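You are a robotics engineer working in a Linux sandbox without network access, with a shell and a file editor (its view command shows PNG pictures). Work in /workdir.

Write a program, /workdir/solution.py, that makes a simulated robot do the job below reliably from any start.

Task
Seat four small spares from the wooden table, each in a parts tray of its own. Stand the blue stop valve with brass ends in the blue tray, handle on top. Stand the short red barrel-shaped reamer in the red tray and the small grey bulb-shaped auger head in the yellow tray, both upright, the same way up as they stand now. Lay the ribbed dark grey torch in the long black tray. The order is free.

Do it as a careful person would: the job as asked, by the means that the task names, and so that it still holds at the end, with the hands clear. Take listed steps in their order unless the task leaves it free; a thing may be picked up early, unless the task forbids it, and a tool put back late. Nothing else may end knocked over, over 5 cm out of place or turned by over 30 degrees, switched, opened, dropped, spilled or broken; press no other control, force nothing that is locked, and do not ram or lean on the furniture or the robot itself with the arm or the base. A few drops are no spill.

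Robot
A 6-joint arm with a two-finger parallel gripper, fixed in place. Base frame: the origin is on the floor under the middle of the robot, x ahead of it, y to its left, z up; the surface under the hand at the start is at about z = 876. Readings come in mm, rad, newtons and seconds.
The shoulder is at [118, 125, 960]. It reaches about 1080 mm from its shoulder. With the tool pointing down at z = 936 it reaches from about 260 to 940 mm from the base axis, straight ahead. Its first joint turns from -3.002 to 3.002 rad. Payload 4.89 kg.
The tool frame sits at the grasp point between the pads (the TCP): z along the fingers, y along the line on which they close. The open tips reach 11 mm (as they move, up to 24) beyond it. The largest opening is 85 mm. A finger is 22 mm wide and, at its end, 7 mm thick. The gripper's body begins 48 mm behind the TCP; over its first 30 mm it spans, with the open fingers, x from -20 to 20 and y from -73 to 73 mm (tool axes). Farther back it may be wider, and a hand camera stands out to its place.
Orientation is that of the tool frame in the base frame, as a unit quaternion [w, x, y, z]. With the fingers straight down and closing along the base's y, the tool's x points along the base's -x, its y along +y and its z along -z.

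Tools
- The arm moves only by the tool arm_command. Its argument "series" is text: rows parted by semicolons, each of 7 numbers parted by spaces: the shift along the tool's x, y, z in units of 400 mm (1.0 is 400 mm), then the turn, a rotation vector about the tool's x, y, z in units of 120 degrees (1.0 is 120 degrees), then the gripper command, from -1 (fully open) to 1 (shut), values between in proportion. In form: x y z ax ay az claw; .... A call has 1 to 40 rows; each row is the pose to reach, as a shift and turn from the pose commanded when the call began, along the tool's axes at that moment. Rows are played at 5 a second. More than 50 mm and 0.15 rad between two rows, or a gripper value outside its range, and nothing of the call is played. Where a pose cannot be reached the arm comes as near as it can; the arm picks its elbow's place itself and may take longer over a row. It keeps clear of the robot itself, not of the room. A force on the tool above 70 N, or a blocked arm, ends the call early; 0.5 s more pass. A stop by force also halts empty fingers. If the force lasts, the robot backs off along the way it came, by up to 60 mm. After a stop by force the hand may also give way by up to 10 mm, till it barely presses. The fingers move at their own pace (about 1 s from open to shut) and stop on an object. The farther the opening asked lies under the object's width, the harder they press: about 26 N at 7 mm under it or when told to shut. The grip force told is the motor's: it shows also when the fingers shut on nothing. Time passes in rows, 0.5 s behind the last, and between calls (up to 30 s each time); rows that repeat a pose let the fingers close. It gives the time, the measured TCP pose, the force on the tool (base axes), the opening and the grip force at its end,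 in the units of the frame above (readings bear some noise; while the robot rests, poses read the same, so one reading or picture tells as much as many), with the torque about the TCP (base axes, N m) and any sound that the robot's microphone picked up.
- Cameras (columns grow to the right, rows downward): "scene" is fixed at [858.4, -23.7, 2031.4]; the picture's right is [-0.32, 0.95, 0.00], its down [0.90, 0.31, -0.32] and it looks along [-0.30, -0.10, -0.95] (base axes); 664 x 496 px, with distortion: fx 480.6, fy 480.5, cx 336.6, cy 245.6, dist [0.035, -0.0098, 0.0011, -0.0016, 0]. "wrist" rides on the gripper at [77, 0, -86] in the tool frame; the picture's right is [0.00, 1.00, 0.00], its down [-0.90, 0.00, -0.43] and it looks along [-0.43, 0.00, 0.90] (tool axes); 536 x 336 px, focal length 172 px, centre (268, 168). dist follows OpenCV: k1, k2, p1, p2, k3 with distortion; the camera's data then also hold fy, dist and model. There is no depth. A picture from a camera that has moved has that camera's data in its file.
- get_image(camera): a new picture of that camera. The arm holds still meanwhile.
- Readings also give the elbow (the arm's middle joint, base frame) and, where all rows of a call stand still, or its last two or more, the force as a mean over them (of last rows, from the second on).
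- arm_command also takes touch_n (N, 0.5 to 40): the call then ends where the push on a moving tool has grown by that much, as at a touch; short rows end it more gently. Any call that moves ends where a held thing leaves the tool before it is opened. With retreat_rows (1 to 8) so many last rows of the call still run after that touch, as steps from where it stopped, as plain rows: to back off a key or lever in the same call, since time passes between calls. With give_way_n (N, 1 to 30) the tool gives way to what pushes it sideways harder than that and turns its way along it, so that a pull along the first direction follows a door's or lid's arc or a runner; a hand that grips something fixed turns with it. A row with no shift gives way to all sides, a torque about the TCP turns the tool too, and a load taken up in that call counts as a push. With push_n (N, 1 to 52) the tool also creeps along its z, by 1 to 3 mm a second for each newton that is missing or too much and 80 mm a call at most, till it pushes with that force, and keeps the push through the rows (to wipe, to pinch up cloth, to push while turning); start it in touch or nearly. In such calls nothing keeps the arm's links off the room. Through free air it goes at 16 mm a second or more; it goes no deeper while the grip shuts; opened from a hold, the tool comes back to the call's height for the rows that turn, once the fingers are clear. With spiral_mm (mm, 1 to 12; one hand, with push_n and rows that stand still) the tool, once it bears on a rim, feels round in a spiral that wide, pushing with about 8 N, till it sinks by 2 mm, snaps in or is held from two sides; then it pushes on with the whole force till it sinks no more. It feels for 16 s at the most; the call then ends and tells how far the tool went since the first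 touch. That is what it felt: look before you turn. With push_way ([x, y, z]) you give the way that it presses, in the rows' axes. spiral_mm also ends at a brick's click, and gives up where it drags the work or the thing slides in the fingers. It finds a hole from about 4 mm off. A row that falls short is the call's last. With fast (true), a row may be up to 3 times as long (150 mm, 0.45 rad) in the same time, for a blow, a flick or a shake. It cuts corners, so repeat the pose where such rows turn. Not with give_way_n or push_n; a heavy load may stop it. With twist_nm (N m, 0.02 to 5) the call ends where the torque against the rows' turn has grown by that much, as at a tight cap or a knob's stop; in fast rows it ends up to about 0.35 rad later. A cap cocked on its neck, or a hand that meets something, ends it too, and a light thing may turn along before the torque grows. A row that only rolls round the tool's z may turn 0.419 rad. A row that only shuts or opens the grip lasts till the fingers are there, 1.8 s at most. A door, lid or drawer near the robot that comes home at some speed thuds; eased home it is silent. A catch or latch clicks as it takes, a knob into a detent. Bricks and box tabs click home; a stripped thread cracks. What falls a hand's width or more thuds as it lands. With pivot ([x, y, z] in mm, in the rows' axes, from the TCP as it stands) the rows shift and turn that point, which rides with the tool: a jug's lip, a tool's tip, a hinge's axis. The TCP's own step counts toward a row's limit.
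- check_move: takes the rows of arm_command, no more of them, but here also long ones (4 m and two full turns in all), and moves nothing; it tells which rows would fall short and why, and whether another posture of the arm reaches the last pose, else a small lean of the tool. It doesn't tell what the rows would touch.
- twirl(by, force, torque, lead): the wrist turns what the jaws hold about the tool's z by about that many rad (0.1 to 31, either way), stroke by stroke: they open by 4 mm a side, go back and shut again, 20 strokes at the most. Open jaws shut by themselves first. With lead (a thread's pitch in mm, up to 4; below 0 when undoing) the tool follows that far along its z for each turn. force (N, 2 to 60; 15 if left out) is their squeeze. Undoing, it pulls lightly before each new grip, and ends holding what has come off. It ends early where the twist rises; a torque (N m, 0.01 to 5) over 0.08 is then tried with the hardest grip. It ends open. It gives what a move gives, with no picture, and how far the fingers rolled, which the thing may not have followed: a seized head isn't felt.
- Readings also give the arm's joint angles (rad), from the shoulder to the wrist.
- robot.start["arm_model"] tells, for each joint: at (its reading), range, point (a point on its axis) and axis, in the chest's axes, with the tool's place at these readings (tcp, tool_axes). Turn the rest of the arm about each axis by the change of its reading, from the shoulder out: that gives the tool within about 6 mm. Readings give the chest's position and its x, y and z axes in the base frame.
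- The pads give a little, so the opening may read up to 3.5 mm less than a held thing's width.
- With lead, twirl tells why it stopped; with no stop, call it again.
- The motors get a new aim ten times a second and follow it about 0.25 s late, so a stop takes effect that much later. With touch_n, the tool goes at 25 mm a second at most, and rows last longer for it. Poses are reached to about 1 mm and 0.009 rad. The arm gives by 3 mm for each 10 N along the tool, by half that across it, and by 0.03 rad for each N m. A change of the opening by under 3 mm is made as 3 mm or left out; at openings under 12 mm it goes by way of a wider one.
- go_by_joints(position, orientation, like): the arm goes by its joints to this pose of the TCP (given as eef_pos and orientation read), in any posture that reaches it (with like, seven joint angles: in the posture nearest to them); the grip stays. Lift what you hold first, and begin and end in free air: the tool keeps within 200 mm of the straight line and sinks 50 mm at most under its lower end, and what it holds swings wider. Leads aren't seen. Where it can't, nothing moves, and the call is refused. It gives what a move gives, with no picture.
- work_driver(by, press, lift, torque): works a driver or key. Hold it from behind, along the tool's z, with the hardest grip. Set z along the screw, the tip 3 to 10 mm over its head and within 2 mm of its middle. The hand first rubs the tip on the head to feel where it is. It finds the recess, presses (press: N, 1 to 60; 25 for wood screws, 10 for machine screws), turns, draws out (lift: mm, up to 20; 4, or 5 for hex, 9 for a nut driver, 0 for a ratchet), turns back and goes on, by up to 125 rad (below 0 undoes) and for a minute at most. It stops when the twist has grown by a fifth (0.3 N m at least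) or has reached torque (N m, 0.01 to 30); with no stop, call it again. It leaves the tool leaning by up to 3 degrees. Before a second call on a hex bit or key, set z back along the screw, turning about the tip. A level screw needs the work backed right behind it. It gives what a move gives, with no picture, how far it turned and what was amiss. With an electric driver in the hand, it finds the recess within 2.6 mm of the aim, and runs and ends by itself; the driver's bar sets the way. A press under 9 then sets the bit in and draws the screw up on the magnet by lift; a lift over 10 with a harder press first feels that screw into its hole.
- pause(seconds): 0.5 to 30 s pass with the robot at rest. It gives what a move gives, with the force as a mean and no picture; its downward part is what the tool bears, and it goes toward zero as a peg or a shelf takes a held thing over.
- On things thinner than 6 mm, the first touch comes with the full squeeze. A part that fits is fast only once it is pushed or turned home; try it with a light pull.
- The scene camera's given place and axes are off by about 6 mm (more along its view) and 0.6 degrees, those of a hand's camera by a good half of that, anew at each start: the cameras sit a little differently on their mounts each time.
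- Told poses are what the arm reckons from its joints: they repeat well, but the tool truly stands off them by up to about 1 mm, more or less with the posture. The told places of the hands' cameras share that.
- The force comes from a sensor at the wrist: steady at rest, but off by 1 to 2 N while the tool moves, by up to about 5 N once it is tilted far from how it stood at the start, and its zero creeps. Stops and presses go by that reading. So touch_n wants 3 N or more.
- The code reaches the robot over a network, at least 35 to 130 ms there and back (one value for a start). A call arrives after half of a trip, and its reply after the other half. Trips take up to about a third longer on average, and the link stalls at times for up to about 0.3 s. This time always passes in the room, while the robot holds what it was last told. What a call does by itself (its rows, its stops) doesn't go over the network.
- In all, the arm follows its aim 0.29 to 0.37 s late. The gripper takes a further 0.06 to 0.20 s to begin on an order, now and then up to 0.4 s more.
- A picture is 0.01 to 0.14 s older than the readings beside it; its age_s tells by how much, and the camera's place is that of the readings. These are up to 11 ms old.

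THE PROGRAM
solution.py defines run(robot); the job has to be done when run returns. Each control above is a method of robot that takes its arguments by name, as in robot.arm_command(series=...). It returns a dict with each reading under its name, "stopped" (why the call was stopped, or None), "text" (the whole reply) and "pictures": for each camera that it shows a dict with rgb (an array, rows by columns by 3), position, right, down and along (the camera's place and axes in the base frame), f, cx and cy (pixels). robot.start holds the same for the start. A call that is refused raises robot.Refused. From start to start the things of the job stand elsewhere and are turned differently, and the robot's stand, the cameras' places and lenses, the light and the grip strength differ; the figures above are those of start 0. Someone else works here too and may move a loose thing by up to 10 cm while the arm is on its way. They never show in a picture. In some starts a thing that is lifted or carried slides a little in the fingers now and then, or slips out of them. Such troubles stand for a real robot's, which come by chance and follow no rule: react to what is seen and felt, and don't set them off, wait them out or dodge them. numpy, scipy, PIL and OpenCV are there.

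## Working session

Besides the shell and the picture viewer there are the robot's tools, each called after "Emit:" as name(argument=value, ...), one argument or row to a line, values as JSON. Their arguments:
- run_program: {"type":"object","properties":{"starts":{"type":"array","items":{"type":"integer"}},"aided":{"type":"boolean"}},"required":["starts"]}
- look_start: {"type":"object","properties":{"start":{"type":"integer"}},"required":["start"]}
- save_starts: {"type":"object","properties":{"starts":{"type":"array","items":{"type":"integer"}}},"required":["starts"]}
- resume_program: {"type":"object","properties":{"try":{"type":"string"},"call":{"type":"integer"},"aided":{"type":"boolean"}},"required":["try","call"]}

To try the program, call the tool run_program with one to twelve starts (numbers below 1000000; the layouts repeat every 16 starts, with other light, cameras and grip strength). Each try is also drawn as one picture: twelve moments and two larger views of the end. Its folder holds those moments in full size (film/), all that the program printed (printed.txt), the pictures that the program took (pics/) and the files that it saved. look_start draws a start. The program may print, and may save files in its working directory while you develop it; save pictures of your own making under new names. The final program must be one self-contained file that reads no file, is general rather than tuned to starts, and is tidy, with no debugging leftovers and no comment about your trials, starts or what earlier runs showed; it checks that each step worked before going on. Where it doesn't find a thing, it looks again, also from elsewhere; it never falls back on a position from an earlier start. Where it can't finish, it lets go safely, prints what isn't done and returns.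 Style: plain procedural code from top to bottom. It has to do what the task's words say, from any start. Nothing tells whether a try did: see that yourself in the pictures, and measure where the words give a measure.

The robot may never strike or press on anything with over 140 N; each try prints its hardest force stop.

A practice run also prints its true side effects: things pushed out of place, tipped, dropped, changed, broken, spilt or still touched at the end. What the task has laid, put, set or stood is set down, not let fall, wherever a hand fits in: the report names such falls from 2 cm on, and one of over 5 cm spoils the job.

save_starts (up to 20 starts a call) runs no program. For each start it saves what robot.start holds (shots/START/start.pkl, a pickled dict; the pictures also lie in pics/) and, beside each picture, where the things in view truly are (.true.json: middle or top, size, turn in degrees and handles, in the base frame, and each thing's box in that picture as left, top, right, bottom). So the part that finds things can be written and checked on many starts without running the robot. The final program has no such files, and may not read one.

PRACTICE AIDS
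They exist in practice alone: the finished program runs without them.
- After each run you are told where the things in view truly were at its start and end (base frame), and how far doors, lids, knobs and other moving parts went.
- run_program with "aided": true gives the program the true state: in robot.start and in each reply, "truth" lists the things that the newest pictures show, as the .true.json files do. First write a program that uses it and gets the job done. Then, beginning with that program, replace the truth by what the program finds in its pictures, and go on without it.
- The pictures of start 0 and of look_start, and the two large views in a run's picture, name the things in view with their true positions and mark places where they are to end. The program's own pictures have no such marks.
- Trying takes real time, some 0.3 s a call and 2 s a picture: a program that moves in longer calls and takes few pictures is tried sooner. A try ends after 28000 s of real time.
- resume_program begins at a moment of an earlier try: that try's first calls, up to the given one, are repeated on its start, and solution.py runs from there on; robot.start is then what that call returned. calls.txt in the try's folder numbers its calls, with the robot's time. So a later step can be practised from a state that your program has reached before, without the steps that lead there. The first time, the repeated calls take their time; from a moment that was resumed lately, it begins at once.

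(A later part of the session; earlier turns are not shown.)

Emit:
run_program(
  starts=[110,111,112,113,114,115,116,117,118,119],
)

```text
start 110: the program ran to its end; ended at 364 s after 150 calls; force stops 0; side effects: none; picture: runs/022_start110/film.png
truly, at the start (base frame, mm): blue stop valve middle [904.0, -60.0, 908.0], turned -118.0 degrees; 25 mm weld cap bin top [420.0, -130.0, 880.0], turned -90.0 degrees; hand reamer middle [896.0, 75.0, 901.0], turned 148.0 degrees; 25 mm weld bend bin top [420.0, 110.0, 880.0], turned -90.0 degrees; auger head middle [673.0, -44.0, 910.0], turned -169.0 degrees; 15 mm brass cap bin top [670.0, -370.0, 880.0], turned -90.0 degrees; inspection torch middle [713.0, -588.0, 895.0], turned -130.0 degrees; black accessory tray top [430.0, -450.0, 912.0], turned -90.0 degrees; twenty-five mm weld bend bin middle [420.0, 110.0, 926.0], turned -90.0 degrees; battery pack middle [492.0, 464.0, 970.0], turned -114.0 degrees; leaflet middle [645.0, 155.0, 876.0], its own corners [[569.0, 32.0, 876.0], [729.0, 38.0, 876.0], [721.0, 278.0, 876.0], [561.0, 272.0, 876.0]], 100% lying open
truly, at the end (base frame, mm): blue stop valve middle [420.0, -134.0, 912.0], turned -114.0 degrees; hand reamer middle [421.0, 127.0, 905.0], turned 150.0 degrees; 25 mm weld bend bin top [420.0, 110.0, 880.0], turned -90.0 degrees; auger head middle [678.0, -362.0, 914.0], turned 98.0 degrees; 15 mm brass cap bin top [670.0, -370.0, 880.0], turned -90.0 degrees; inspection torch middle [434.0, -453.0, 931.0], turned -132.0 degrees; black accessory tray top [430.0, -450.0, 912.0], turned -90.0 degrees; black accessory tray middle [430.0, -450.0, 918.0], turned -90.0 degrees; coiled test lead middle [623.0, -674.0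, 878.0]; fifteen mm brass cap bin middle [670.0, -370.0, 926.0], turned -90.0 degrees; battery tester test key middle [627.0, -785.0, 943.0], slid to -0.0 (shut 0.0, open 5.0); stop valve knob middle [420.0, -134.0, 958.0], turned to 0.7 degrees (shut 0.0, open 90.0); drain gun trigger middle [813.0, -635.0, 976.0], slid to -0.0 (shut 0.0, open 5.0); battery tester middle [645.0, -840.0, 906.0], turned -98.0 degrees; twenty-five mm weld cap bin middle [420.0, -130.0, 926.0], turned -90.0 degrees
truly, parts that move: pipe wrench hook jaw slides from -18 (shut) to 20 (open) mm: 0 at the start, 0 to 0 on the way, 0 at the end; drain gun trigger slides from 0 (shut) to 5 (open) mm: -0 at the start, -0 to -0 on the way, -0 at the end; drain gun drum turns from 0 (shut) to 360 (open) degrees: -0 at the start, -0 to -0 on the way, -0 at the end; battery tester test key slides from 0 (shut) to 5 (open) mm: -0 at the start, -0 to -0 on the way, -0 at the end; stop valve knob turns from 0 (shut) to 90 (open) degrees: 0 at the start, 0 to 0.7 on the way, 0.7 at the end; hand tube bender arm turns from 0 (shut) to 170 (open) degrees: 0 at the start, 0 to 0 on the way, 0 at the end; black listening case right latch turns from 0 (shut) to 170 (open) degrees: 170 at the start, 170 to 170 on the way, 170 at the end; aluminium pipe wrench hook jaw slides from -24 (shut) to 28 (open) mm: 0 at the start, 0 to 0 on the way, 0 at the end
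reamer: it slipped out of the fingers
torch: it slipped out of the fingers
All four parts are seated.

start 111: the program ran to its end; ended at 440 s after 173 calls; force stops 0; side effects: none; picture: runs/022_start111/film.png
truly, at the start (base frame, mm): blue stop valve middle [872.0, 16.0, 908.0], turned 92.0 degrees; 25 mm weld cap bin top [420.0, -80.0, 880.0], turned -90.0 degrees; hand reamer middle [886.0, 129.0, 901.0], turned 102.0 degrees; 25 mm weld bend bin top [420.0, 160.0, 880.0], turned -90.0 degrees; auger head middle [615.0, -52.0, 910.0], turned 67.0 degrees; 15 mm brass cap bin top [670.0, -320.0, 880.0], turned -90.0 degrees; inspection torch middle [713.0, -538.0, 895.0], turned -130.0 degrees; black accessory tray top [430.0, -400.0, 912.0], turned -90.0 degrees; twenty-five mm weld bend bin middle [420.0, 160.0, 926.0], turned -90.0 degrees; battery pack middle [492.0, 514.0, 970.0], turned -114.0 degrees; leaflet middle [645.0, 205.0, 876.0], its own corners [[569.0, 82.0, 876.0], [729.0, 88.0, 876.0], [721.0, 328.0, 876.0], [561.0, 322.0, 876.0]], 100% lying open; twenty-five mm weld cap bin middle [420.0, -80.0, 926.0], turned -90.0 degrees
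truly, at the end (base frame, mm): blue stop valve middle [420.0, -78.0, 912.0], turned 88.0 degrees; 25 mm weld cap bin top [420.0, -80.0, 880.0], turned -90.0 degrees; hand reamer middle [411.0, 151.0, 905.0], turned 103.0 degrees; auger head middle [689.0, -333.0, 914.0], turned -144.0 degrees; 15 mm brass cap bin top [670.0, -320.0, 880.0], turned -90.0 degrees; inspection torch middle [432.0, -399.0, 931.0], turned -124.0 degrees; black accessory tray top [430.0, -400.0, 912.0], turned -90.0 degrees; black accessory tray middle [430.0, -400.0, 918.0], turned -90.0 degrees; coiled test lead middle [623.0, -624.0, 878.0]; fifteen mm brass cap bin middle [670.0, -320.0, 926.0], turned -90.0 degrees; stop valve knob middle [420.0, -78.0, 958.0], turned to 0.1 degrees (shut 0.0, open 90.0); drain gun trigger middle [813.0, -585.0, 976.0], slid to -0.0 (shut 0.0, open 5.0); twenty-five mm weld cap bin middle [420.0, -80.0, 926.0], turned -90.0 degrees; battery tester middle [645.0, -790.0, 906.0], turned -98.0 degrees
truly, parts that move: pipe wrench hook jaw slides from -18 (shut) to 20 (open) mm: 0 at the start, 0 to 0 on the way, 0 at the end; stop valve knob turns from 0 (shut) to 90 (open) degrees: 0 at the start, 0 to 0.1 on the way, 0.1 at the end; drain gun trigger slides from 0 (shut) to 5 (open) mm: -0 at the start, -0 to -0 on the way, -0 at the end; drain gun drum turns from 0 (shut) to 360 (open) degrees: -0 at the start, -0 to -0 on the way, -0 at the end; battery tester test key slides from 0 (shut) to 5 (open) mm: -0 at the start, -0 to -0 on the way, -0 at the end; steel tool box right latch turns from 0 (shut) to 170 (open) degrees: 170 at the start, 170 to 170 on the way, 170 at the end; hand tube bender arm turns from 0 (shut) to 170 (open) degrees: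 0 at the start, 0 to 0 on the way, 0 at the end; black listening case right latch turns from 0 (shut) to 170 (open) degrees: 170 at the start, 170 to 170 on the way, 170 at the end
auger head: it slipped out of the fingers
auger head: it slipped out of the fingers
All four parts are seated.

start 112: the program ran to its end; ended at 352 s after 134 calls; force stops 0; side effects: none; picture: runs/022_start112/film.png
truly, at the start (base frame, mm): blue stop valve middle [915.0, -100.0, 908.0], turned -90.0 degrees; 25 mm weld cap bin top [420.0, -130.0, 880.0], turned -90.0 degrees; hand reamer middle [894.0, 3.0, 901.0], turned -25.0 degrees; 25 mm weld bend bin top [420.0, 110.0, 880.0], turned -90.0 degrees; auger head middle [641.0, -216.0, 910.0], turned 165.0 degrees; 15 mm brass cap bin top [670.0, -370.0, 880.0], turned -90.0 degrees; inspection torch middle [713.0, -588.0, 895.0], turned -130.0 degrees; black accessory tray top [430.0, -450.0, 912.0], turned -90.0 degrees; black accessory tray middle [430.0, -450.0, 918.0], turned -90.0 degrees
truly, at the end (base frame, mm): blue stop valve middle [417.0, -124.0, 912.0], turned -99.0 degrees; 25 mm weld cap bin top [420.0, -130.0, 880.0], turned -90.0 degrees; hand reamer middle [408.0, 110.0, 905.0], turned -35.0 degrees; 25 mm weld bend bin top [420.0, 110.0, 880.0], turned -90.0 degrees; auger head middle [647.0, -381.0, 914.0], turned 125.0 degrees; 15 mm brass cap bin top [670.0, -370.0, 880.0], turned -90.0 degrees; inspection torch middle [431.0, -449.0, 931.0], turned -132.0 degrees; black accessory tray top [430.0, -450.0, 912.0], turned -90.0 degrees; black accessory tray middle [430.0, -450.0, 918.0], turned -90.0 degrees; coiled test lead middle [623.0, -674.0, 878.0]; fifteen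 mm brass cap bin middle [670.0, -370.0, 926.0], turned -90.0 degrees; battery tester test key middle [627.0, -785.0, 943.0], slid to -0.0 (shut 0.0, open 5.0); drain gun trigger middle [813.0, -635.0, 976.0], slid to -0.0 (shut 0.0, open 5.0); stop valve knob middle [417.0, -124.0, 958.0], turned to 0.5 degrees (shut 0.0, open 90.0); twenty-five mm weld cap bin middle [420.0, -130.0, 926.0], turned -90.0 degrees; battery tester middle [645.0, -840.0, 906.0], turned -98.0 degrees
truly, parts that move: pipe wrench hook jaw slides from -18 (shut) to 20 (open) mm: 0 at the start, 0 to 0 on the way, 0 at the end; stop valve knob turns from 0 (shut) to 90 (open) degrees: 0 at the start, 0 to 0.5 on the way, 0.5 at the end; black listening case right latch turns from 0 (shut) to 170 (open) degrees: 170 at the start, 170 to 170 on the way, 170 at the end; aluminium pipe wrench hook jaw slides from -24 (shut) to 28 (open) mm: 0 at the start, 0 to 0 on the way, 0 at the end; hand tube bender arm turns from 0 (shut) to 170 (open) degrees: 0 at the start, 0 to 0 on the way, 0 at the end; drain gun drum turns from 0 (shut) to 360 (open) degrees: -0 at the start, -0 to -0 on the way, -0 at the end; drain gun trigger slides from 0 (shut) to 5 (open) mm: -0 at the start, -0 to -0 on the way, -0 at the end; battery tester test key slides from 0 (shut) to 5 (open) mm: -0 at the start, -0 to -0 on the way, -0 at the end
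valve: it is no longer where it was seen
All four parts are seated.

start 113: the program ran to its end; ended at 318 s after 123 calls; force stops 0; side effects: none; picture: runs/022_start113/film.png
truly, at the start (base frame, mm): blue stop valve middle [893.0, -7.0, 908.0], turned 167.0 degrees; 25 mm weld cap bin top [420.0, -130.0, 880.0], turned -90.0 degrees; hand reamer middle [910.0, 215.0, 901.0], turned -56.0 degrees; 25 mm weld bend bin top [420.0, 110.0, 880.0], turned -90.0 degrees; auger head middle [604.0, -14.0, 910.0], turned -58.0 degrees; 15 mm brass cap bin top [670.0, -370.0, 880.0], turned -90.0 degrees; inspection torch middle [713.0, -588.0, 895.0], turned -130.0 degrees; black accessory tray top [430.0, -450.0, 912.0], turned -90.0 degrees; twenty-five mm weld bend bin middle [420.0, 110.0, 926.0], turned -90.0 degrees; twenty-five mm weld cap bin middle [420.0, -130.0, 926.0], turned -90.0 degrees; leaflet middle [645.0, 155.0, 876.0], its own corners [[569.0, 32.0, 876.0], [729.0, 38.0, 876.0], [721.0, 278.0, 876.0], [561.0, 272.0, 876.0]], 100% lying open
truly, at the end (base frame, mm): blue stop valve middle [421.0, -142.0, 912.0], turned 169.0 degrees; hand reamer middle [409.0, 101.0, 905.0], turned -49.0 degrees; auger head middle [678.0, -362.0, 914.0], turned -155.0 degrees; 15 mm brass cap bin top [670.0, -370.0, 880.0], turned -90.0 degrees; inspection torch middle [428.0, -451.0, 931.0], turned -127.0 degrees; black accessory tray top [430.0, -450.0, 912.0], turned -90.0 degrees; black accessory tray middle [430.0, -450.0, 918.0], turned -90.0 degrees; coiled test lead middle [623.0, -674.0, 878.0]; fifteen mm brass cap bin middle [670.0, -370.0, 926.0], turned -90.0 degrees; battery tester test key middle [627.0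, -785.0, 943.0], slid to -0.0 (shut 0.0, open 5.0); stop valve knob middle [421.0, -142.0, 958.0], turned to 0.1 degrees (shut 0.0, open 90.0); drain gun trigger middle [813.0, -635.0, 976.0], slid to -0.0 (shut 0.0, open 5.0); twenty-five mm weld cap bin middle [420.0, -130.0, 926.0], turned -90.0 degrees; battery tester middle [645.0, -840.0, 906.0], turned -98.0 degrees
truly, parts that move: pipe wrench hook jaw slides from -18 (shut) to 20 (open) mm: 0 at the start, 0 to 0 on the way, 0 at the end; stop valve knob turns from 0 (shut) to 90 (open) degrees: -0 at the start, -0 to 0.1 on the way, 0.1 at the end; drain gun trigger slides from 0 (shut) to 5 (open) mm: -0 at the start, -0 to -0 on the way, -0 at the end; drain gun drum turns from 0 (shut) to 360 (open) degrees: -0 at the start, -0 to -0 on the way, -0 at the end; battery tester test key slides from 0 (shut) to 5 (open) mm: -0 at the start, -0 to -0 on the way, -0 at the end; hand tube bender arm turns from 0 (shut) to 170 (open) degrees: 0 at the start, 0 to 0 on the way, 0 at the end; black listening case right latch turns from 0 (shut) to 170 (open) degrees: 170 at the start, 170 to 170 on the way, 170 at the end; aluminium pipe wrench hook jaw slides from -24 (shut) to 28 (open) mm: 0 at the start, 0 to 0 on the way, 0 at the end
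All four parts are seated.

start 114: the program ran to its end; ended at 353 s after 134 calls; force stops 0; side effects: none; picture: runs/022_start114/film.png
truly, at the start (base frame, mm): blue stop valve middle [695.0, -125.0, 908.0], turned -101.0 degrees; 25 mm weld cap bin top [420.0, -80.0, 880.0], turned -90.0 degrees; hand reamer middle [871.0, 128.0, 901.0], turned 158.0 degrees; 25 mm weld bend bin top [420.0, 160.0, 880.0], turned -90.0 degrees; auger head middle [560.0, -152.0, 910.0], turned 13.0 degrees; 15 mm brass cap bin top [670.0, -320.0, 880.0], turned -90.0 degrees; inspection torch middle [713.0, -538.0, 895.0], turned -130.0 degrees; black accessory tray top [430.0, -400.0, 912.0], turned -90.0 degrees; black accessory tray middle [430.0, -400.0, 918.0], turned -90.0 degrees; fifteen mm brass cap bin middle [670.0, -320.0, 926.0], turned -90.0 degrees; twenty-five mm weld cap bin middle [420.0, -80.0, 926.0], turned -90.0 degrees; coiled test lead middle [623.0, -624.0, 878.0]
truly, at the end (base frame, mm): blue stop valve middle [419.0, -82.0, 912.0], turned -93.0 degrees; 25 mm weld cap bin top [420.0, -80.0, 880.0], turned -90.0 degrees; hand reamer middle [409.0, 170.0, 905.0], turned 134.0 degrees; 25 mm weld bend bin top [420.0, 160.0, 880.0], turned -90.0 degrees; auger head middle [648.0, -348.0, 914.0], turned 34.0 degrees; 15 mm brass cap bin top [670.0, -320.0, 880.0], turned -90.0 degrees; inspection torch middle [431.0, -403.0, 931.0], turned -139.0 degrees; black accessory tray top [430.0, -400.0, 912.0], turned -90.0 degrees; black accessory tray middle [430.0, -400.0, 918.0], turned -90.0 degrees; fifteen mm brass cap bin middle [670.0, -320.0, 926.0], turned -90.0 degrees; stop valve knob middle [419.0, -82.0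, 958.0], turned to 0.1 degrees (shut 0.0, open 90.0); twenty-five mm weld cap bin middle [420.0, -80.0, 926.0], turned -90.0 degrees; coiled test lead middle [623.0, -624.0, 878.0]; drain gun trigger middle [813.0, -585.0, 976.0], slid to -0.0 (shut 0.0, open 5.0); battery tester test key middle [627.0, -735.0, 943.0], slid to -0.0 (shut 0.0, open 5.0)
truly, parts that move: stop valve knob turns from 0 (shut) to 90 (open) degrees: 0 at the start, 0 to 0.1 on the way, 0.1 at the end; pipe wrench hook jaw slides from -18 (shut) to 20 (open) mm: 0 at the start, 0 to 0 on the way, 0 at the end; black listening case right latch turns from 0 (shut) to 170 (open) degrees: 170 at the start, 170 to 170 on the way, 170 at the end; aluminium pipe wrench hook jaw slides from -24 (shut) to 28 (open) mm: 0 at the start, 0 to 0 on the way, 0 at the end; hand tube bender arm turns from 0 (shut) to 170 (open) degrees: 0 at the start, 0 to 0 on the way, 0 at the end; drain gun drum turns from 0 (shut) to 360 (open) degrees: -0 at the start, -0 to -0 on the way, -0 at the end; drain gun trigger slides from 0 (shut) to 5 (open) mm: -0 at the start, -0 to -0 on the way, -0 at the end; battery tester test key slides from 0 (shut) to 5 (open) mm: -0 at the start, -0 to -0 on the way, -0 at the end
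reamer: it slipped out of the fingers
All four parts are seated.

start 115: the program ran to its end; ended at 562 s after 216 calls; force stops 0; side effects: none; picture: runs/022_start115/film.png
truly, at the start (base frame, mm): blue stop valve middle [882.0, 23.0, 908.0], turned 68.0 degrees; 25 mm weld cap bin top [420.0, -130.0, 880.0], turned -90.0 degrees; hand reamer middle [922.0, 146.0, 901.0], turned 1.0 degrees; 25 mm weld bend bin top [420.0, 110.0, 880.0], turned -90.0 degrees; auger head middle [699.0, -153.0, 910.0], turned -174.0 degrees; 15 mm brass cap bin top [670.0, -370.0, 880.0], turned -90.0 degrees; inspection torch middle [713.0, -588.0, 895.0], turned -130.0 degrees; black accessory tray top [430.0, -450.0, 912.0], turned -90.0 degrees; twenty-five mm weld bend bin middle [420.0, 110.0, 926.0], turned -90.0 degrees; leaflet middle [645.0, 155.0, 876.0], its own corners [[569.0, 32.0, 876.0], [729.0, 38.0, 876.0], [721.0, 278.0, 876.0], [561.0, 272.0, 876.0]], 100% lying open; twenty-five mm weld cap bin middle [420.0, -130.0, 926.0], turned -90.0 degrees; pipe wrench middle [787.0, 149.0, 887.0], turned -82.0 degrees; pipe wrench hook jaw middle [809.0, 39.0, 887.0], slid to 0.0 (shut -18.0, open 20.0); stop valve knob middle [882.0, 23.0, 954.0], turned to -0.0 degrees (shut 0.0, open 90.0); strap wrench middle [795.0, -121.0, 890.0], turned -94.0 degrees
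truly, at the end (base frame, mm): blue stop valve middle [427.0, -120.0, 912.0], turned 68.0 degrees; 25 mm weld cap bin top [420.0, -130.0, 880.0], turned -90.0 degrees; hand reamer middle [426.0, 107.0, 905.0], turned 23.0 degrees; 25 mm weld bend bin top [420.0, 110.0, 880.0], turned -90.0 degrees; auger head middle [669.0, -381.0, 914.0], turned -135.0 degrees; 15 mm brass cap bin top [670.0, -370.0, 880.0], turned -90.0 degrees; inspection torch middle [428.0, -448.0, 931.0], turned -126.0 degrees; black accessory tray top [430.0, -450.0, 912.0], turned -90.0 degrees; black accessory tray middle [430.0, -450.0, 918.0], turned -90.0 degrees; coiled test lead middle [623.0, -674.0, 878.0]; fifteen mm brass cap bin middle [670.0, -370.0, 926.0], turned -90.0 degrees; battery tester test key middle [627.0, -785.0, 943.0], slid to -0.0 (shut 0.0, open 5.0); stop valve knob middle [427.0, -120.0, 958.0], turned to 0.3 degrees (shut 0.0, open 90.0); drain gun trigger middle [813.0, -635.0, 976.0], slid to -0.0 (shut 0.0, open 5.0); twenty-five mm weld cap bin middle [420.0, -130.0, 926.0], turned -90.0 degrees
truly, parts that move: pipe wrench hook jaw slides from -18 (shut) to 20 (open) mm: 0 at the start, 0 to 0 on the way, 0 at the end; stop valve knob turns from 0 (shut) to 90 (open) degrees: -0 at the start, -0 to 0.3 on the way, 0.3 at the end; drain gun trigger slides from 0 (shut) to 5 (open) mm: -0 at the start, -0 to -0 on the way, -0 at the end; drain gun drum turns from 0 (shut) to 360 (open) degrees: -0 at the start, -0 to -0 on the way, -0 at the end; battery tester test key slides from 0 (shut) to 5 (open) mm: -0 at the start, -0 to -0 on the way, -0 at the end; hand tube bender arm turns from 0 (shut) to 170 (open) degrees: 0 at the start, 0 to 0 on the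 way, 0 at the end; black listening case right latch turns from 0 (shut) to 170 (open) degrees: 170 at the start, 170 to 170 on the way, 170 at the end; aluminium pipe wrench hook jaw slides from -24 (shut) to 28 (open) mm: 0 at the start, 0 to 0 on the way, 0 at the end
auger head: it slipped out of the fingers
auger head: it slipped out of the fingers
auger head: it slipped out of the fingers
auger head: it slipped out of the fingers
auger head: it slipped out of the fingers
All four parts are seated.

start 116: the program ran to its end; ended at 313 s after 123 calls; force stops 0; side effects: none; picture: runs/022_start116/film.png
truly, at the start (base frame, mm): blue stop valve middle [892.0, 65.0, 908.0], turned -155.0 degrees; 25 mm weld cap bin top [420.0, -130.0, 880.0], turned -90.0 degrees; hand reamer middle [879.0, 176.0, 901.0], turned -151.0 degrees; 25 mm weld bend bin top [420.0, 110.0, 880.0], turned -90.0 degrees; auger head middle [580.0, -41.0, 910.0], turned 62.0 degrees; 15 mm brass cap bin top [670.0, -370.0, 880.0], turned -90.0 degrees; inspection torch middle [713.0, -588.0, 895.0], turned -130.0 degrees; black accessory tray top [430.0, -450.0, 912.0], turned -90.0 degrees; black accessory tray middle [430.0, -450.0, 918.0], turned -90.0 degrees; twenty-five mm weld cap bin middle [420.0, -130.0, 926.0], turned -90.0 degrees
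truly, at the end (base frame, mm): blue stop valve middle [419.0, -128.0, 912.0], turned -158.0 degrees; hand reamer middle [409.0, 99.0, 905.0], turned -133.0 degrees; 25 mm weld bend bin top [420.0, 110.0, 880.0], turned -90.0 degrees; auger head middle [649.0, -380.0, 914.0], turned 98.0 degrees; 15 mm brass cap bin top [670.0, -370.0, 880.0], turned -90.0 degrees; inspection torch middle [433.0, -447.0, 931.0], turned -126.0 degrees; black accessory tray top [430.0, -450.0, 912.0], turned -90.0 degrees; black accessory tray middle [430.0, -450.0, 918.0], turned -90.0 degrees; coiled test lead middle [623.0, -674.0, 878.0]; fifteen mm brass cap bin middle [670.0, -370.0, 926.0], turned -90.0 degrees; battery tester test key middle [627.0, -785.0, 943.0], slid to -0.0 (shut 0.0, open 5.0); stop valve knob middle [419.0, -128.0, 958.0], turned to 0.2 degrees (shut 0.0, open 90.0); drain gun trigger middle [813.0, -635.0, 976.0], slid to -0.0 (shut 0.0, open 5.0); twenty-five mm weld cap bin middle [420.0, -130.0, 926.0], turned -90.0 degrees
truly, parts that move: pipe wrench hook jaw slides from -18 (shut) to 20 (open) mm: 0 at the start, 0 to 0 on the way, 0 at the end; stop valve knob turns from 0 (shut) to 90 (open) degrees: -0 at the start, -0 to 0.3 on the way, 0.2 at the end; black listening case right latch turns from 0 (shut) to 170 (open) degrees: 170 at the start, 170 to 170 on the way, 170 at the end; aluminium pipe wrench hook jaw slides from -24 (shut) to 28 (open) mm: 0 at the start, 0 to 0 on the way, 0 at the end; hand tube bender arm turns from 0 (shut) to 170 (open) degrees: 0 at the start, 0 to 0 on the way, 0 at the end; drain gun drum turns from 0 (shut) to 360 (open) degrees: -0 at the start, -0 to -0 on the way, -0 at the end; drain gun trigger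 slides from 0 (shut) to 5 (open) mm: -0 at the start, -0 to -0 on the way, -0 at the end; steel tool box left latch turns from 0 (shut) to 170 (open) degrees: 170 at the start, 170 to 170 on the way, 170 at the end
All four parts are seated.

start 117: the program ran to its end; ended at 320 s after 123 calls; force stops 0; side effects: none; picture: runs/022_start117/film.png
truly, at the start (base frame, mm): blue stop valve middle [908.0, -19.0, 908.0], turned -70.0 degrees; 25 mm weld cap bin top [420.0, -80.0, 880.0], turned -90.0 degrees; hand reamer middle [885.0, 159.0, 901.0], turned 93.0 degrees; 25 mm weld bend bin top [420.0, 160.0, 880.0], turned -90.0 degrees; auger head middle [671.0, 17.0, 910.0], turned 23.0 degrees; 15 mm brass cap bin top [670.0, -320.0, 880.0], turned -90.0 degrees; inspection torch middle [713.0, -538.0, 895.0], turned -130.0 degrees; black accessory tray top [430.0, -400.0, 912.0], turned -90.0 degrees; black accessory tray middle [430.0, -400.0, 918.0], turned -90.0 degrees; fifteen mm brass cap bin middle [670.0, -320.0, 926.0], turned -90.0 degrees; twenty-five mm weld cap bin middle [420.0, -80.0, 926.0], turned -90.0 degrees
truly, at the end (base frame, mm): blue stop valve middle [420.0, -82.0, 912.0], turned -63.0 degrees; 25 mm weld cap bin top [420.0, -80.0, 880.0], turned -90.0 degrees; hand reamer middle [410.0, 145.0, 905.0], turned 60.0 degrees; auger head middle [660.0, -331.0, 914.0], turned 56.0 degrees; 15 mm brass cap bin top [670.0, -320.0, 880.0], turned -90.0 degrees; inspection torch middle [432.0, -396.0, 931.0], turned -127.0 degrees; black accessory tray top [430.0, -400.0, 912.0], turned -90.0 degrees; black accessory tray middle [430.0, -400.0, 918.0], turned -90.0 degrees; coiled test lead middle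 [623.0, -624.0, 878.0]; fifteen mm brass cap bin middle [670.0, -320.0, 926.0], turned -90.0 degrees; battery tester test key middle [627.0, -735.0, 943.0], slid to -0.0 (shut 0.0, open 5.0); stop valve knob middle [420.0, -82.0, 958.0], turned to 0.4 degrees (shut 0.0, open 90.0); drain gun trigger middle [813.0, -585.0, 976.0], slid to -0.0 (shut 0.0, open 5.0); twenty-five mm weld cap bin middle [420.0, -80.0, 926.0], turned -90.0 degrees
truly, parts that move: pipe wrench hook jaw slides from -18 (shut) to 20 (open) mm: 0 at the start, 0 to 0 on the way, 0 at the end; stop valve knob turns from 0 (shut) to 90 (open) degrees: 0 at the start, 0 to 0.5 on the way, 0.4 at the end; black listening case right latch turns from 0 (shut) to 170 (open) degrees: 170 at the start, 170 to 170 on the way, 170 at the end; aluminium pipe wrench hook jaw slides from -24 (shut) to 28 (open) mm: 0 at the start, 0 to 0 on the way, 0 at the end; hand tube bender arm turns from 0 (shut) to 170 (open) degrees: 0 at the start, 0 to 0 on the way, 0 at the end; drain gun drum turns from 0 (shut) to 360 (open) degrees: -0 at the start, -0 to -0 on the way, -0 at the end; drain gun trigger slides from 0 (shut) to 5 (open) mm: -0 at the start, -0 to -0 on the way, -0 at the end; battery tester test key slides from 0 (shut) to 5 (open) mm: -0 at the start, -0 to -0 on the way, -0 at the end
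All four parts are seated.

start 118: the program ran to its end; ended at 314 s after 123 calls; force stops 0; side effects: none; picture: runs/022_start118/film.png
truly, at the start (base frame, mm): blue stop valve middle [887.0, -19.0, 908.0], turned -127.0 degrees; 25 mm weld cap bin top [420.0, -130.0, 880.0], turned -90.0 degrees; hand reamer middle [872.0, 89.0, 901.0], turned -139.0 degrees; 25 mm weld bend bin top [420.0, 110.0, 880.0], turned -90.0 degrees; auger head middle [582.0, -135.0, 910.0], turned -128.0 degrees; 15 mm brass cap bin top [670.0, -370.0, 880.0], turned -90.0 degrees; inspection torch middle [713.0, -588.0, 895.0], turned -130.0 degrees; black accessory tray top [430.0, -450.0, 912.0], turned -90.0 degrees; twenty-five mm weld bend bin middle [420.0, 110.0, 926.0], turned -90.0 degrees; battery pack middle [492.0, 464.0, 970.0], turned -114.0 degrees; leaflet middle [645.0, 155.0, 876.0], its own corners [[569.0, 32.0, 876.0], [729.0, 38.0, 876.0], [721.0, 278.0, 876.0], [561.0, 272.0, 876.0]], 100% lying open
truly, at the end (base frame, mm): blue stop valve middle [418.0, -132.0, 912.0], turned -129.0 degrees; hand reamer middle [426.0, 104.0, 905.0], turned -125.0 degrees; 25 mm weld bend bin top [420.0, 110.0, 880.0], turned -90.0 degrees; auger head middle [670.0, -370.0, 914.0], turned -138.0 degrees; 15 mm brass cap bin top [670.0, -370.0, 880.0], turned -90.0 degrees; inspection torch middle [430.0, -443.0, 931.0], turned -126.0 degrees; black accessory tray top [430.0, -450.0, 912.0], turned -90.0 degrees; black accessory tray middle [430.0, -450.0, 918.0], turned -90.0 degrees; fifteen mm brass cap bin middle [670.0, -370.0, 926.0], turned -90.0 degrees; stop valve knob middle [418.0, -132.0, 958.0], turned to 0.0 degrees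 (shut 0.0, open 90.0); twenty-five mm weld cap bin middle [420.0, -130.0, 926.0], turned -90.0 degrees; coiled test lead middle [623.0, -674.0, 878.0]; drain gun trigger middle [813.0, -635.0, 976.0], slid to -0.0 (shut 0.0, open 5.0)
truly, parts that move: pipe wrench hook jaw slides from -18 (shut) to 20 (open) mm: 0 at the start, 0 to 0 on the way, 0 at the end; stop valve knob turns from 0 (shut) to 90 (open) degrees: 0 at the start, 0 to 0 on the way, 0 at the end; drain gun trigger slides from 0 (shut) to 5 (open) mm: -0 at the start, -0 to -0 on the way, -0 at the end; drain gun drum turns from 0 (shut) to 360 (open) degrees: -0 at the start, -0 to -0 on the way, -0 at the end; battery tester test key slides from 0 (shut) to 5 (open) mm: -0 at the start, -0 to -0 on the way, -0 at the end; steel tool box right latch turns from 0 (shut) to 170 (open) degrees: 170 at the start, 170 to 170 on the way, 170 at the end; hand tube bender arm turns from 0 (shut) to 170 (open) degrees: 0 at the start, 0 to 0 on the way, 0 at the end; black listening case right latch turns from 0 (shut) to 170 (open) degrees: 170 at the start, 170 to 170 on the way, 170 at the end
All four parts are seated.

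start 119: the program ran to its end; ended at 339 s after 134 calls; force stops 0; side effects: none; picture: runs/022_start119/film.png
truly, at the start (base frame, mm): blue stop valve middle [916.0, 50.0, 908.0], turned 97.0 degrees; 25 mm weld cap bin top [420.0, -80.0, 880.0], turned -90.0 degrees; hand reamer middle [911.0, 165.0, 901.0], turned 16.0 degrees; 25 mm weld bend bin top [420.0, 160.0, 880.0], turned -90.0 degrees; auger head middle [669.0, -109.0, 910.0], turned -160.0 degrees; 15 mm brass cap bin top [670.0, -320.0, 880.0], turned -90.0 degrees; inspection torch middle [713.0, -538.0, 895.0], turned -130.0 degrees; black accessory tray top [430.0, -400.0, 912.0], turned -90.0 degrees; twenty-five mm weld cap bin middle [420.0, -80.0, 926.0], turned -90.0 degrees; twenty-five mm weld bend bin middle [420.0, 160.0, 926.0], turned -90.0 degrees; fifteen mm brass cap bin middle [670.0, -320.0, 926.0], turned -90.0 degrees; strap wrench middle [795.0, -71.0, 890.0], turned -94.0 degrees; leaflet middle [645.0, 205.0, 876.0], its own corners [[569.0, 82.0, 876.0], [729.0, 88.0, 876.0], [721.0, 328.0, 876.0], [561.0, 322.0, 876.0]], 100% lying open; black accessory tray middle [430.0, -400.0, 918.0], turned -90.0 degrees
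truly, at the end (base frame, mm): blue stop valve middle [419.0, -81.0, 912.0], turned 88.0 degrees; 25 mm weld cap bin top [420.0, -80.0, 880.0], turned -90.0 degrees; hand reamer middle [405.0, 159.0, 905.0], turned 22.0 degrees; 25 mm weld bend bin top [420.0, 160.0, 880.0], turned -90.0 degrees; auger head middle [669.0, -300.0, 914.0], turned -160.0 degrees; 15 mm brass cap bin top [670.0, -320.0, 880.0], turned -90.0 degrees; inspection torch middle [429.0, -400.0, 931.0], turned -128.0 degrees; black accessory tray top [430.0, -400.0, 912.0], turned -90.0 degrees; black accessory tray middle [430.0, -400.0, 918.0], turned -90.0 degrees; fifteen mm brass cap bin middle [670.0, -320.0, 926.0], turned -90.0 degrees; stop valve knob middle [419.0, -81.0, 958.0], turned to 0.0 degrees (shut 0.0, open 90.0); twenty-five mm weld cap bin middle [420.0, -80.0, 926.0], turned -90.0 degrees; coiled test lead middle [623.0, -624.0, 878.0]; drain gun trigger middle [813.0, -585.0, 976.0], slid to -0.0 (shut 0.0, open 5.0); battery tester test key middle [627.0, -735.0, 943.0], slid to -0.0 (shut 0.0, open 5.0)
truly, parts that move: pipe wrench hook jaw slides from -18 (shut) to 20 (open) mm: 0 at the start, 0 to 0 on the way, 0 at the end; drain gun trigger slides from 0 (shut) to 5 (open) mm: -0 at the start, -0 to -0 on the way, -0 at the end; battery tester test key slides from 0 (shut) to 5 (open) mm: -0 at the start, -0 to -0 on the way, -0 at the end; drain gun drum turns from 0 (shut) to 360 (open) degrees: -0 at the start, -0 to -0 on the way, -0 at the end; steel tool box right latch turns from 0 (shut) to 170 (open) degrees: 170 at the start, 170 to 170 on the way, 170 at the end; stop valve knob turns from 0 (shut) to 90 (open) degrees: -0 at the start, -0 to -0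 on the way, 0 at the end; hand tube bender arm turns from 0 (shut) to 170 (open) degrees: 0 at the start, 0 to 0 on the way, 0 at the end; black listening case right latch turns from 0 (shut) to 170 (open) degrees: 170 at the start, 170 to 170 on the way, 170 at the end
valve: it is no longer where it was seen
All four parts are seated.
```

View /workdir/runs/022_start115/film.png

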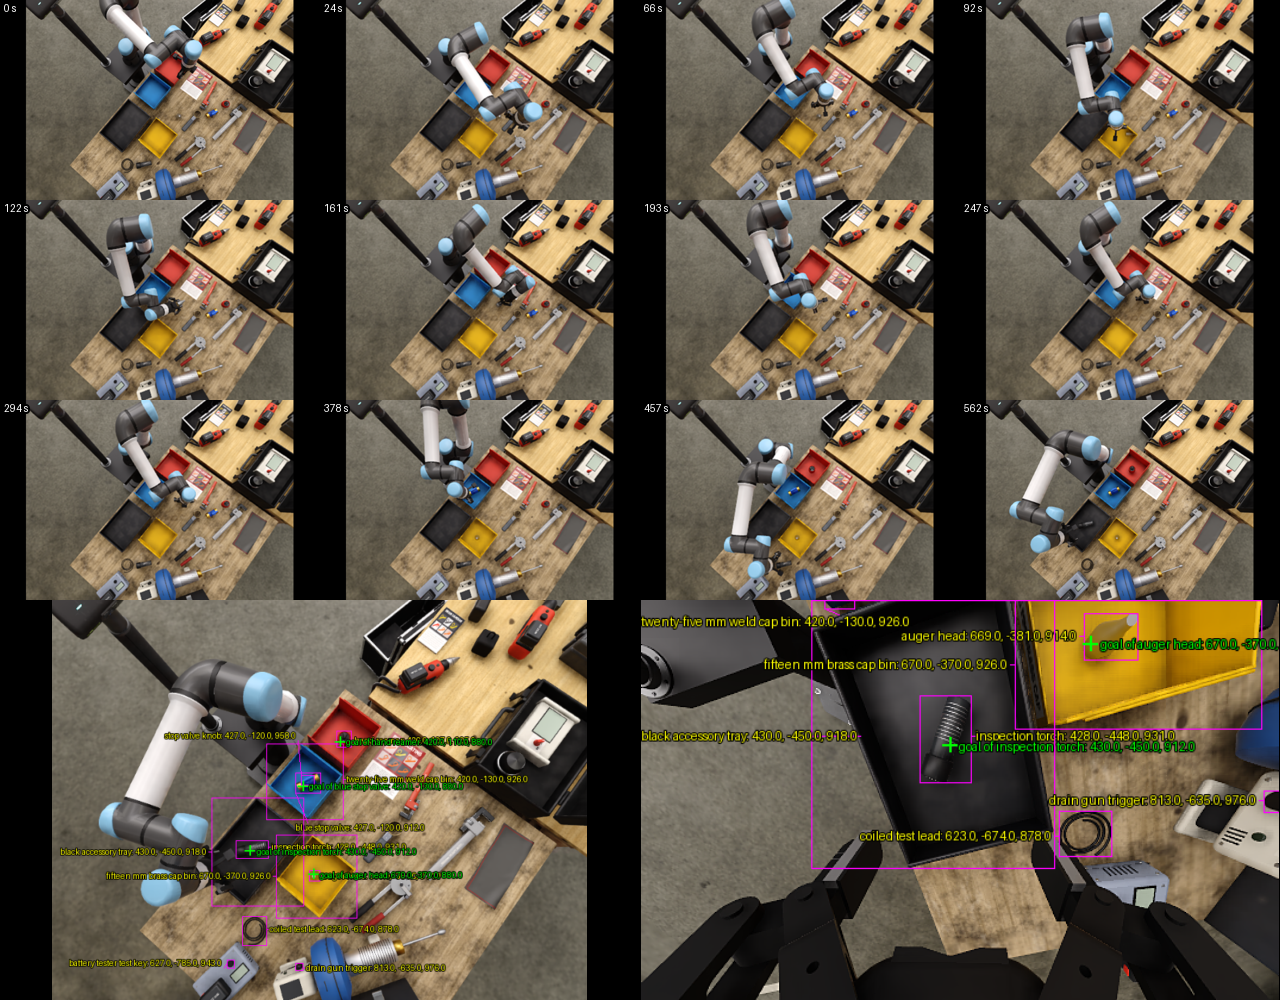

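```bash
cd /workdir && ls runs/022_start115 runs/022_start115/film && cat runs/022_start115/printed.txt && cat dev/t42.py && sed -n 1,12p runs/022_start115/calls.txt | cut -c1-250
```

```text
runs/022_start115:
calls.txt
film
film.png
pics
printed.txt
solution.py

runs/022_start115/film:
00_0s.png
01_24s.png
02_66s.png
03_92s.png
04_122s.png
05_161s.png
06_193s.png
07_247s.png
08_294s.png
09_378s.png
10_457s.png
11_562s.png
auger head: it slipped out of the fingers
auger head: it slipped out of the fingers
auger head: it slipped out of the fingers
auger head: it slipped out of the fingers
auger head: it slipped out of the fingers
All four parts are seated.
import json,glob,os
exec(open('/workdir/dev/lib.py').read())
def pics(r):
    fs=sorted(glob.glob(f'/workdir/runs/{r}/pics/*.png'));fs=[f for f in fs if not os.path.basename(f).startswith('000')]
    calls=[l.split() for l in open(f'/workdir/runs/{r}/calls.txt') if 'get_image' in l]
    o={}
    for f,c in zip(fs,calls):
        j=json.load(open(f[:-3]+'json'));o[int(c[0])]=(f,j,float(c[1]))
    return o
def tcp(j):
    right,down,along=(np.array(j[k]) for k in('right','down','along'))
    y=right;x=-0.9*down-0.43*along;x/=np.linalg.norm(x);z=np.cross(x,y);A=np.c_[x,y,z]
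    return np.r_[np.array(j['position'])-A@CAMERA,np.degrees(attitude(A))]
if __name__=='__main__':
    P=pics(sys.argv[1]);a,b=int(sys.argv[2]),int(sys.argv[3]);ims=[]
    for n,(f,j,t) in P.items():
        if a<=n<=b:
            if 'wrist' in f: print(n,t,tcp(j))
            im=cv2.resize(cv2.imread(f)[...,::-1],(400,250),interpolation=cv2.INTER_AREA).copy();cv2.putText(im,str(n),(5,22),0,.8,(255,255,0),2);ims.append(im)
    sheet(ims,4,'/workdir/dev/o.png')
1 1.9 s arm_command
2 2.0 s get_image
3 3.7 s arm_command
4 3.8 s get_image
5 7.0 s arm_command
6 7.2 s get_image
7 8.8 s arm_command
8 9.0 s get_image
9 12.0 s arm_command
10 12.1 s get_image
11 13.8 s arm_command
12 13.9 s get_image
```

```bash
cd /workdir && python3 dev/t42.py 022_start115 24 75; sed -n 24,135p runs/022_start115/calls.txt | tr '\n' ';' | sed 's/arm_command/A/g;s/get_image/I/g'
```

```text
24 31.8 [ 792.2  237.9 1168.   132.1  -10.3   -0.1]
25 32.3 [ 792.3  237.8 1168.1  132.1  -10.3   -0.1]
28 66.4 [ 661.2  -99.8 1038.2  137.    -9.9    0.2]
30 68.2 [ 633.8 -130.7 1037.9  137.5   -9.8    0.2]
32 73.0 [ 696.6 -154.   981.9  137.5   -0.5    0.1]
41 94.2 [ 621.6 -316.2 1042.6  122.   -10.2   -0.2]
43 95.9 [ 658.5 -293.3 1042.   122.   -10.3    0.3]
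45 105.3 [ 706.9 -316.  1001.9   34.6   50.2    0.2]
55 138.2 [ 647.1  -10.2 1038.7   68.4  -10.1    0.3]
57 140.0 [ 685.7  -26.2 1038.2   68.4  -10.4   -0.1]
59 152.5 [ 643.2  -70.3  954.7 -109.1   45.     0.1]
68 169.8 [ 640.6 -134.2 1038.9 -111.1   -9.9    0.2]
70 171.6 [ 600.7 -119.  1037.4 -111.2  -10.2   -0.1]
72 178.3 [ 633.6  -62.8  954.8 -125.2   45.3    0.2]
24 31.8 s I;25 32.3 s I;26 32.6 s I;27 66.2 s A;28 66.4 s I;29 68.1 s A;30 68.2 s I;31 72.9 s A;32 73.0 s I;33 77.3 s A;34 79.6 s A;35 81.4 s A;36 86.0 s A;37 87.2 s A;38 89.6 s A;39 91.6 s A;40 94.0 s A;41 94.2 s I;42 95.8 s A;43 95.9 s I;44 105.0 s A;45 105.3 s I;46 110.2 s A;47 112.5 s A;48 114.3 s A;49 122.4 s A;50 128.7 s A;51 130.3 s A;52 132.7 s A;53 136.3 s A;54 138.1 s A;55 138.2 s I;56 139.9 s A;57 140.0 s I;58 152.3 s A;59 152.5 s I;60 155.8 s A;61 157.4 s A;62 159.3 s A;63 160.5 s A;64 161.9 s A;65 163.9 s A;66 167.3 s A;67 169.7 s A;68 169.8 s I;69 171.5 s A;70 171.6 s I;71 178.2 s A;72 178.3 s I;73 181.6 s A;74 183.4 s A;75 185.3 s A;76 186.0 s A;77 187.4 s A;78 189.4 s A;79 192.7 s A;80 195.1 s A;81 195.2 s I;82 196.9 s A;83 197.0 s I;84 203.3 s A;85 203.5 s I;86 206.8 s A;87 209.1 s A;88 210.9 s A;89 219.9 s A;90 226.1 s A;91 227.7 s A;92 230.5 s A;93 233.9 s A;94 235.5 s A;95 235.7 s I;96 237.3 s A;97 237.5 s I;98 242.6 s A;99 242.7 s I;100 247.0 s A;101 249.3 s A;102 251.2 s A;103 253.8 s A;104 255.0 s A;105 257.4 s A;106 259.4 s A;107 261.8 s A;108 261.9 s I;109 263.6 s A;110 263.7 s I;111 268.1 s A;112 268.3 s I;113 272.6 s A;114 274.9 s A;115 276.7 s A;116 279.5 s A;117 280.7 s A;118 283.1 s A;119 284.9 s A;120 287.3 s A;121 287.4 s I;122 289.1 s A;123 289.2 s I;124 294.4 s A;125 294.5 s I;126 299.0 s A;127 300.6 s A;128 302.4 s A;129 308.0 s A;130 308.1 s I;131 311.0 s A;132 317.2 s A;133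 318.8 s A;134 321.6 s A;135 323.7 s A;
```

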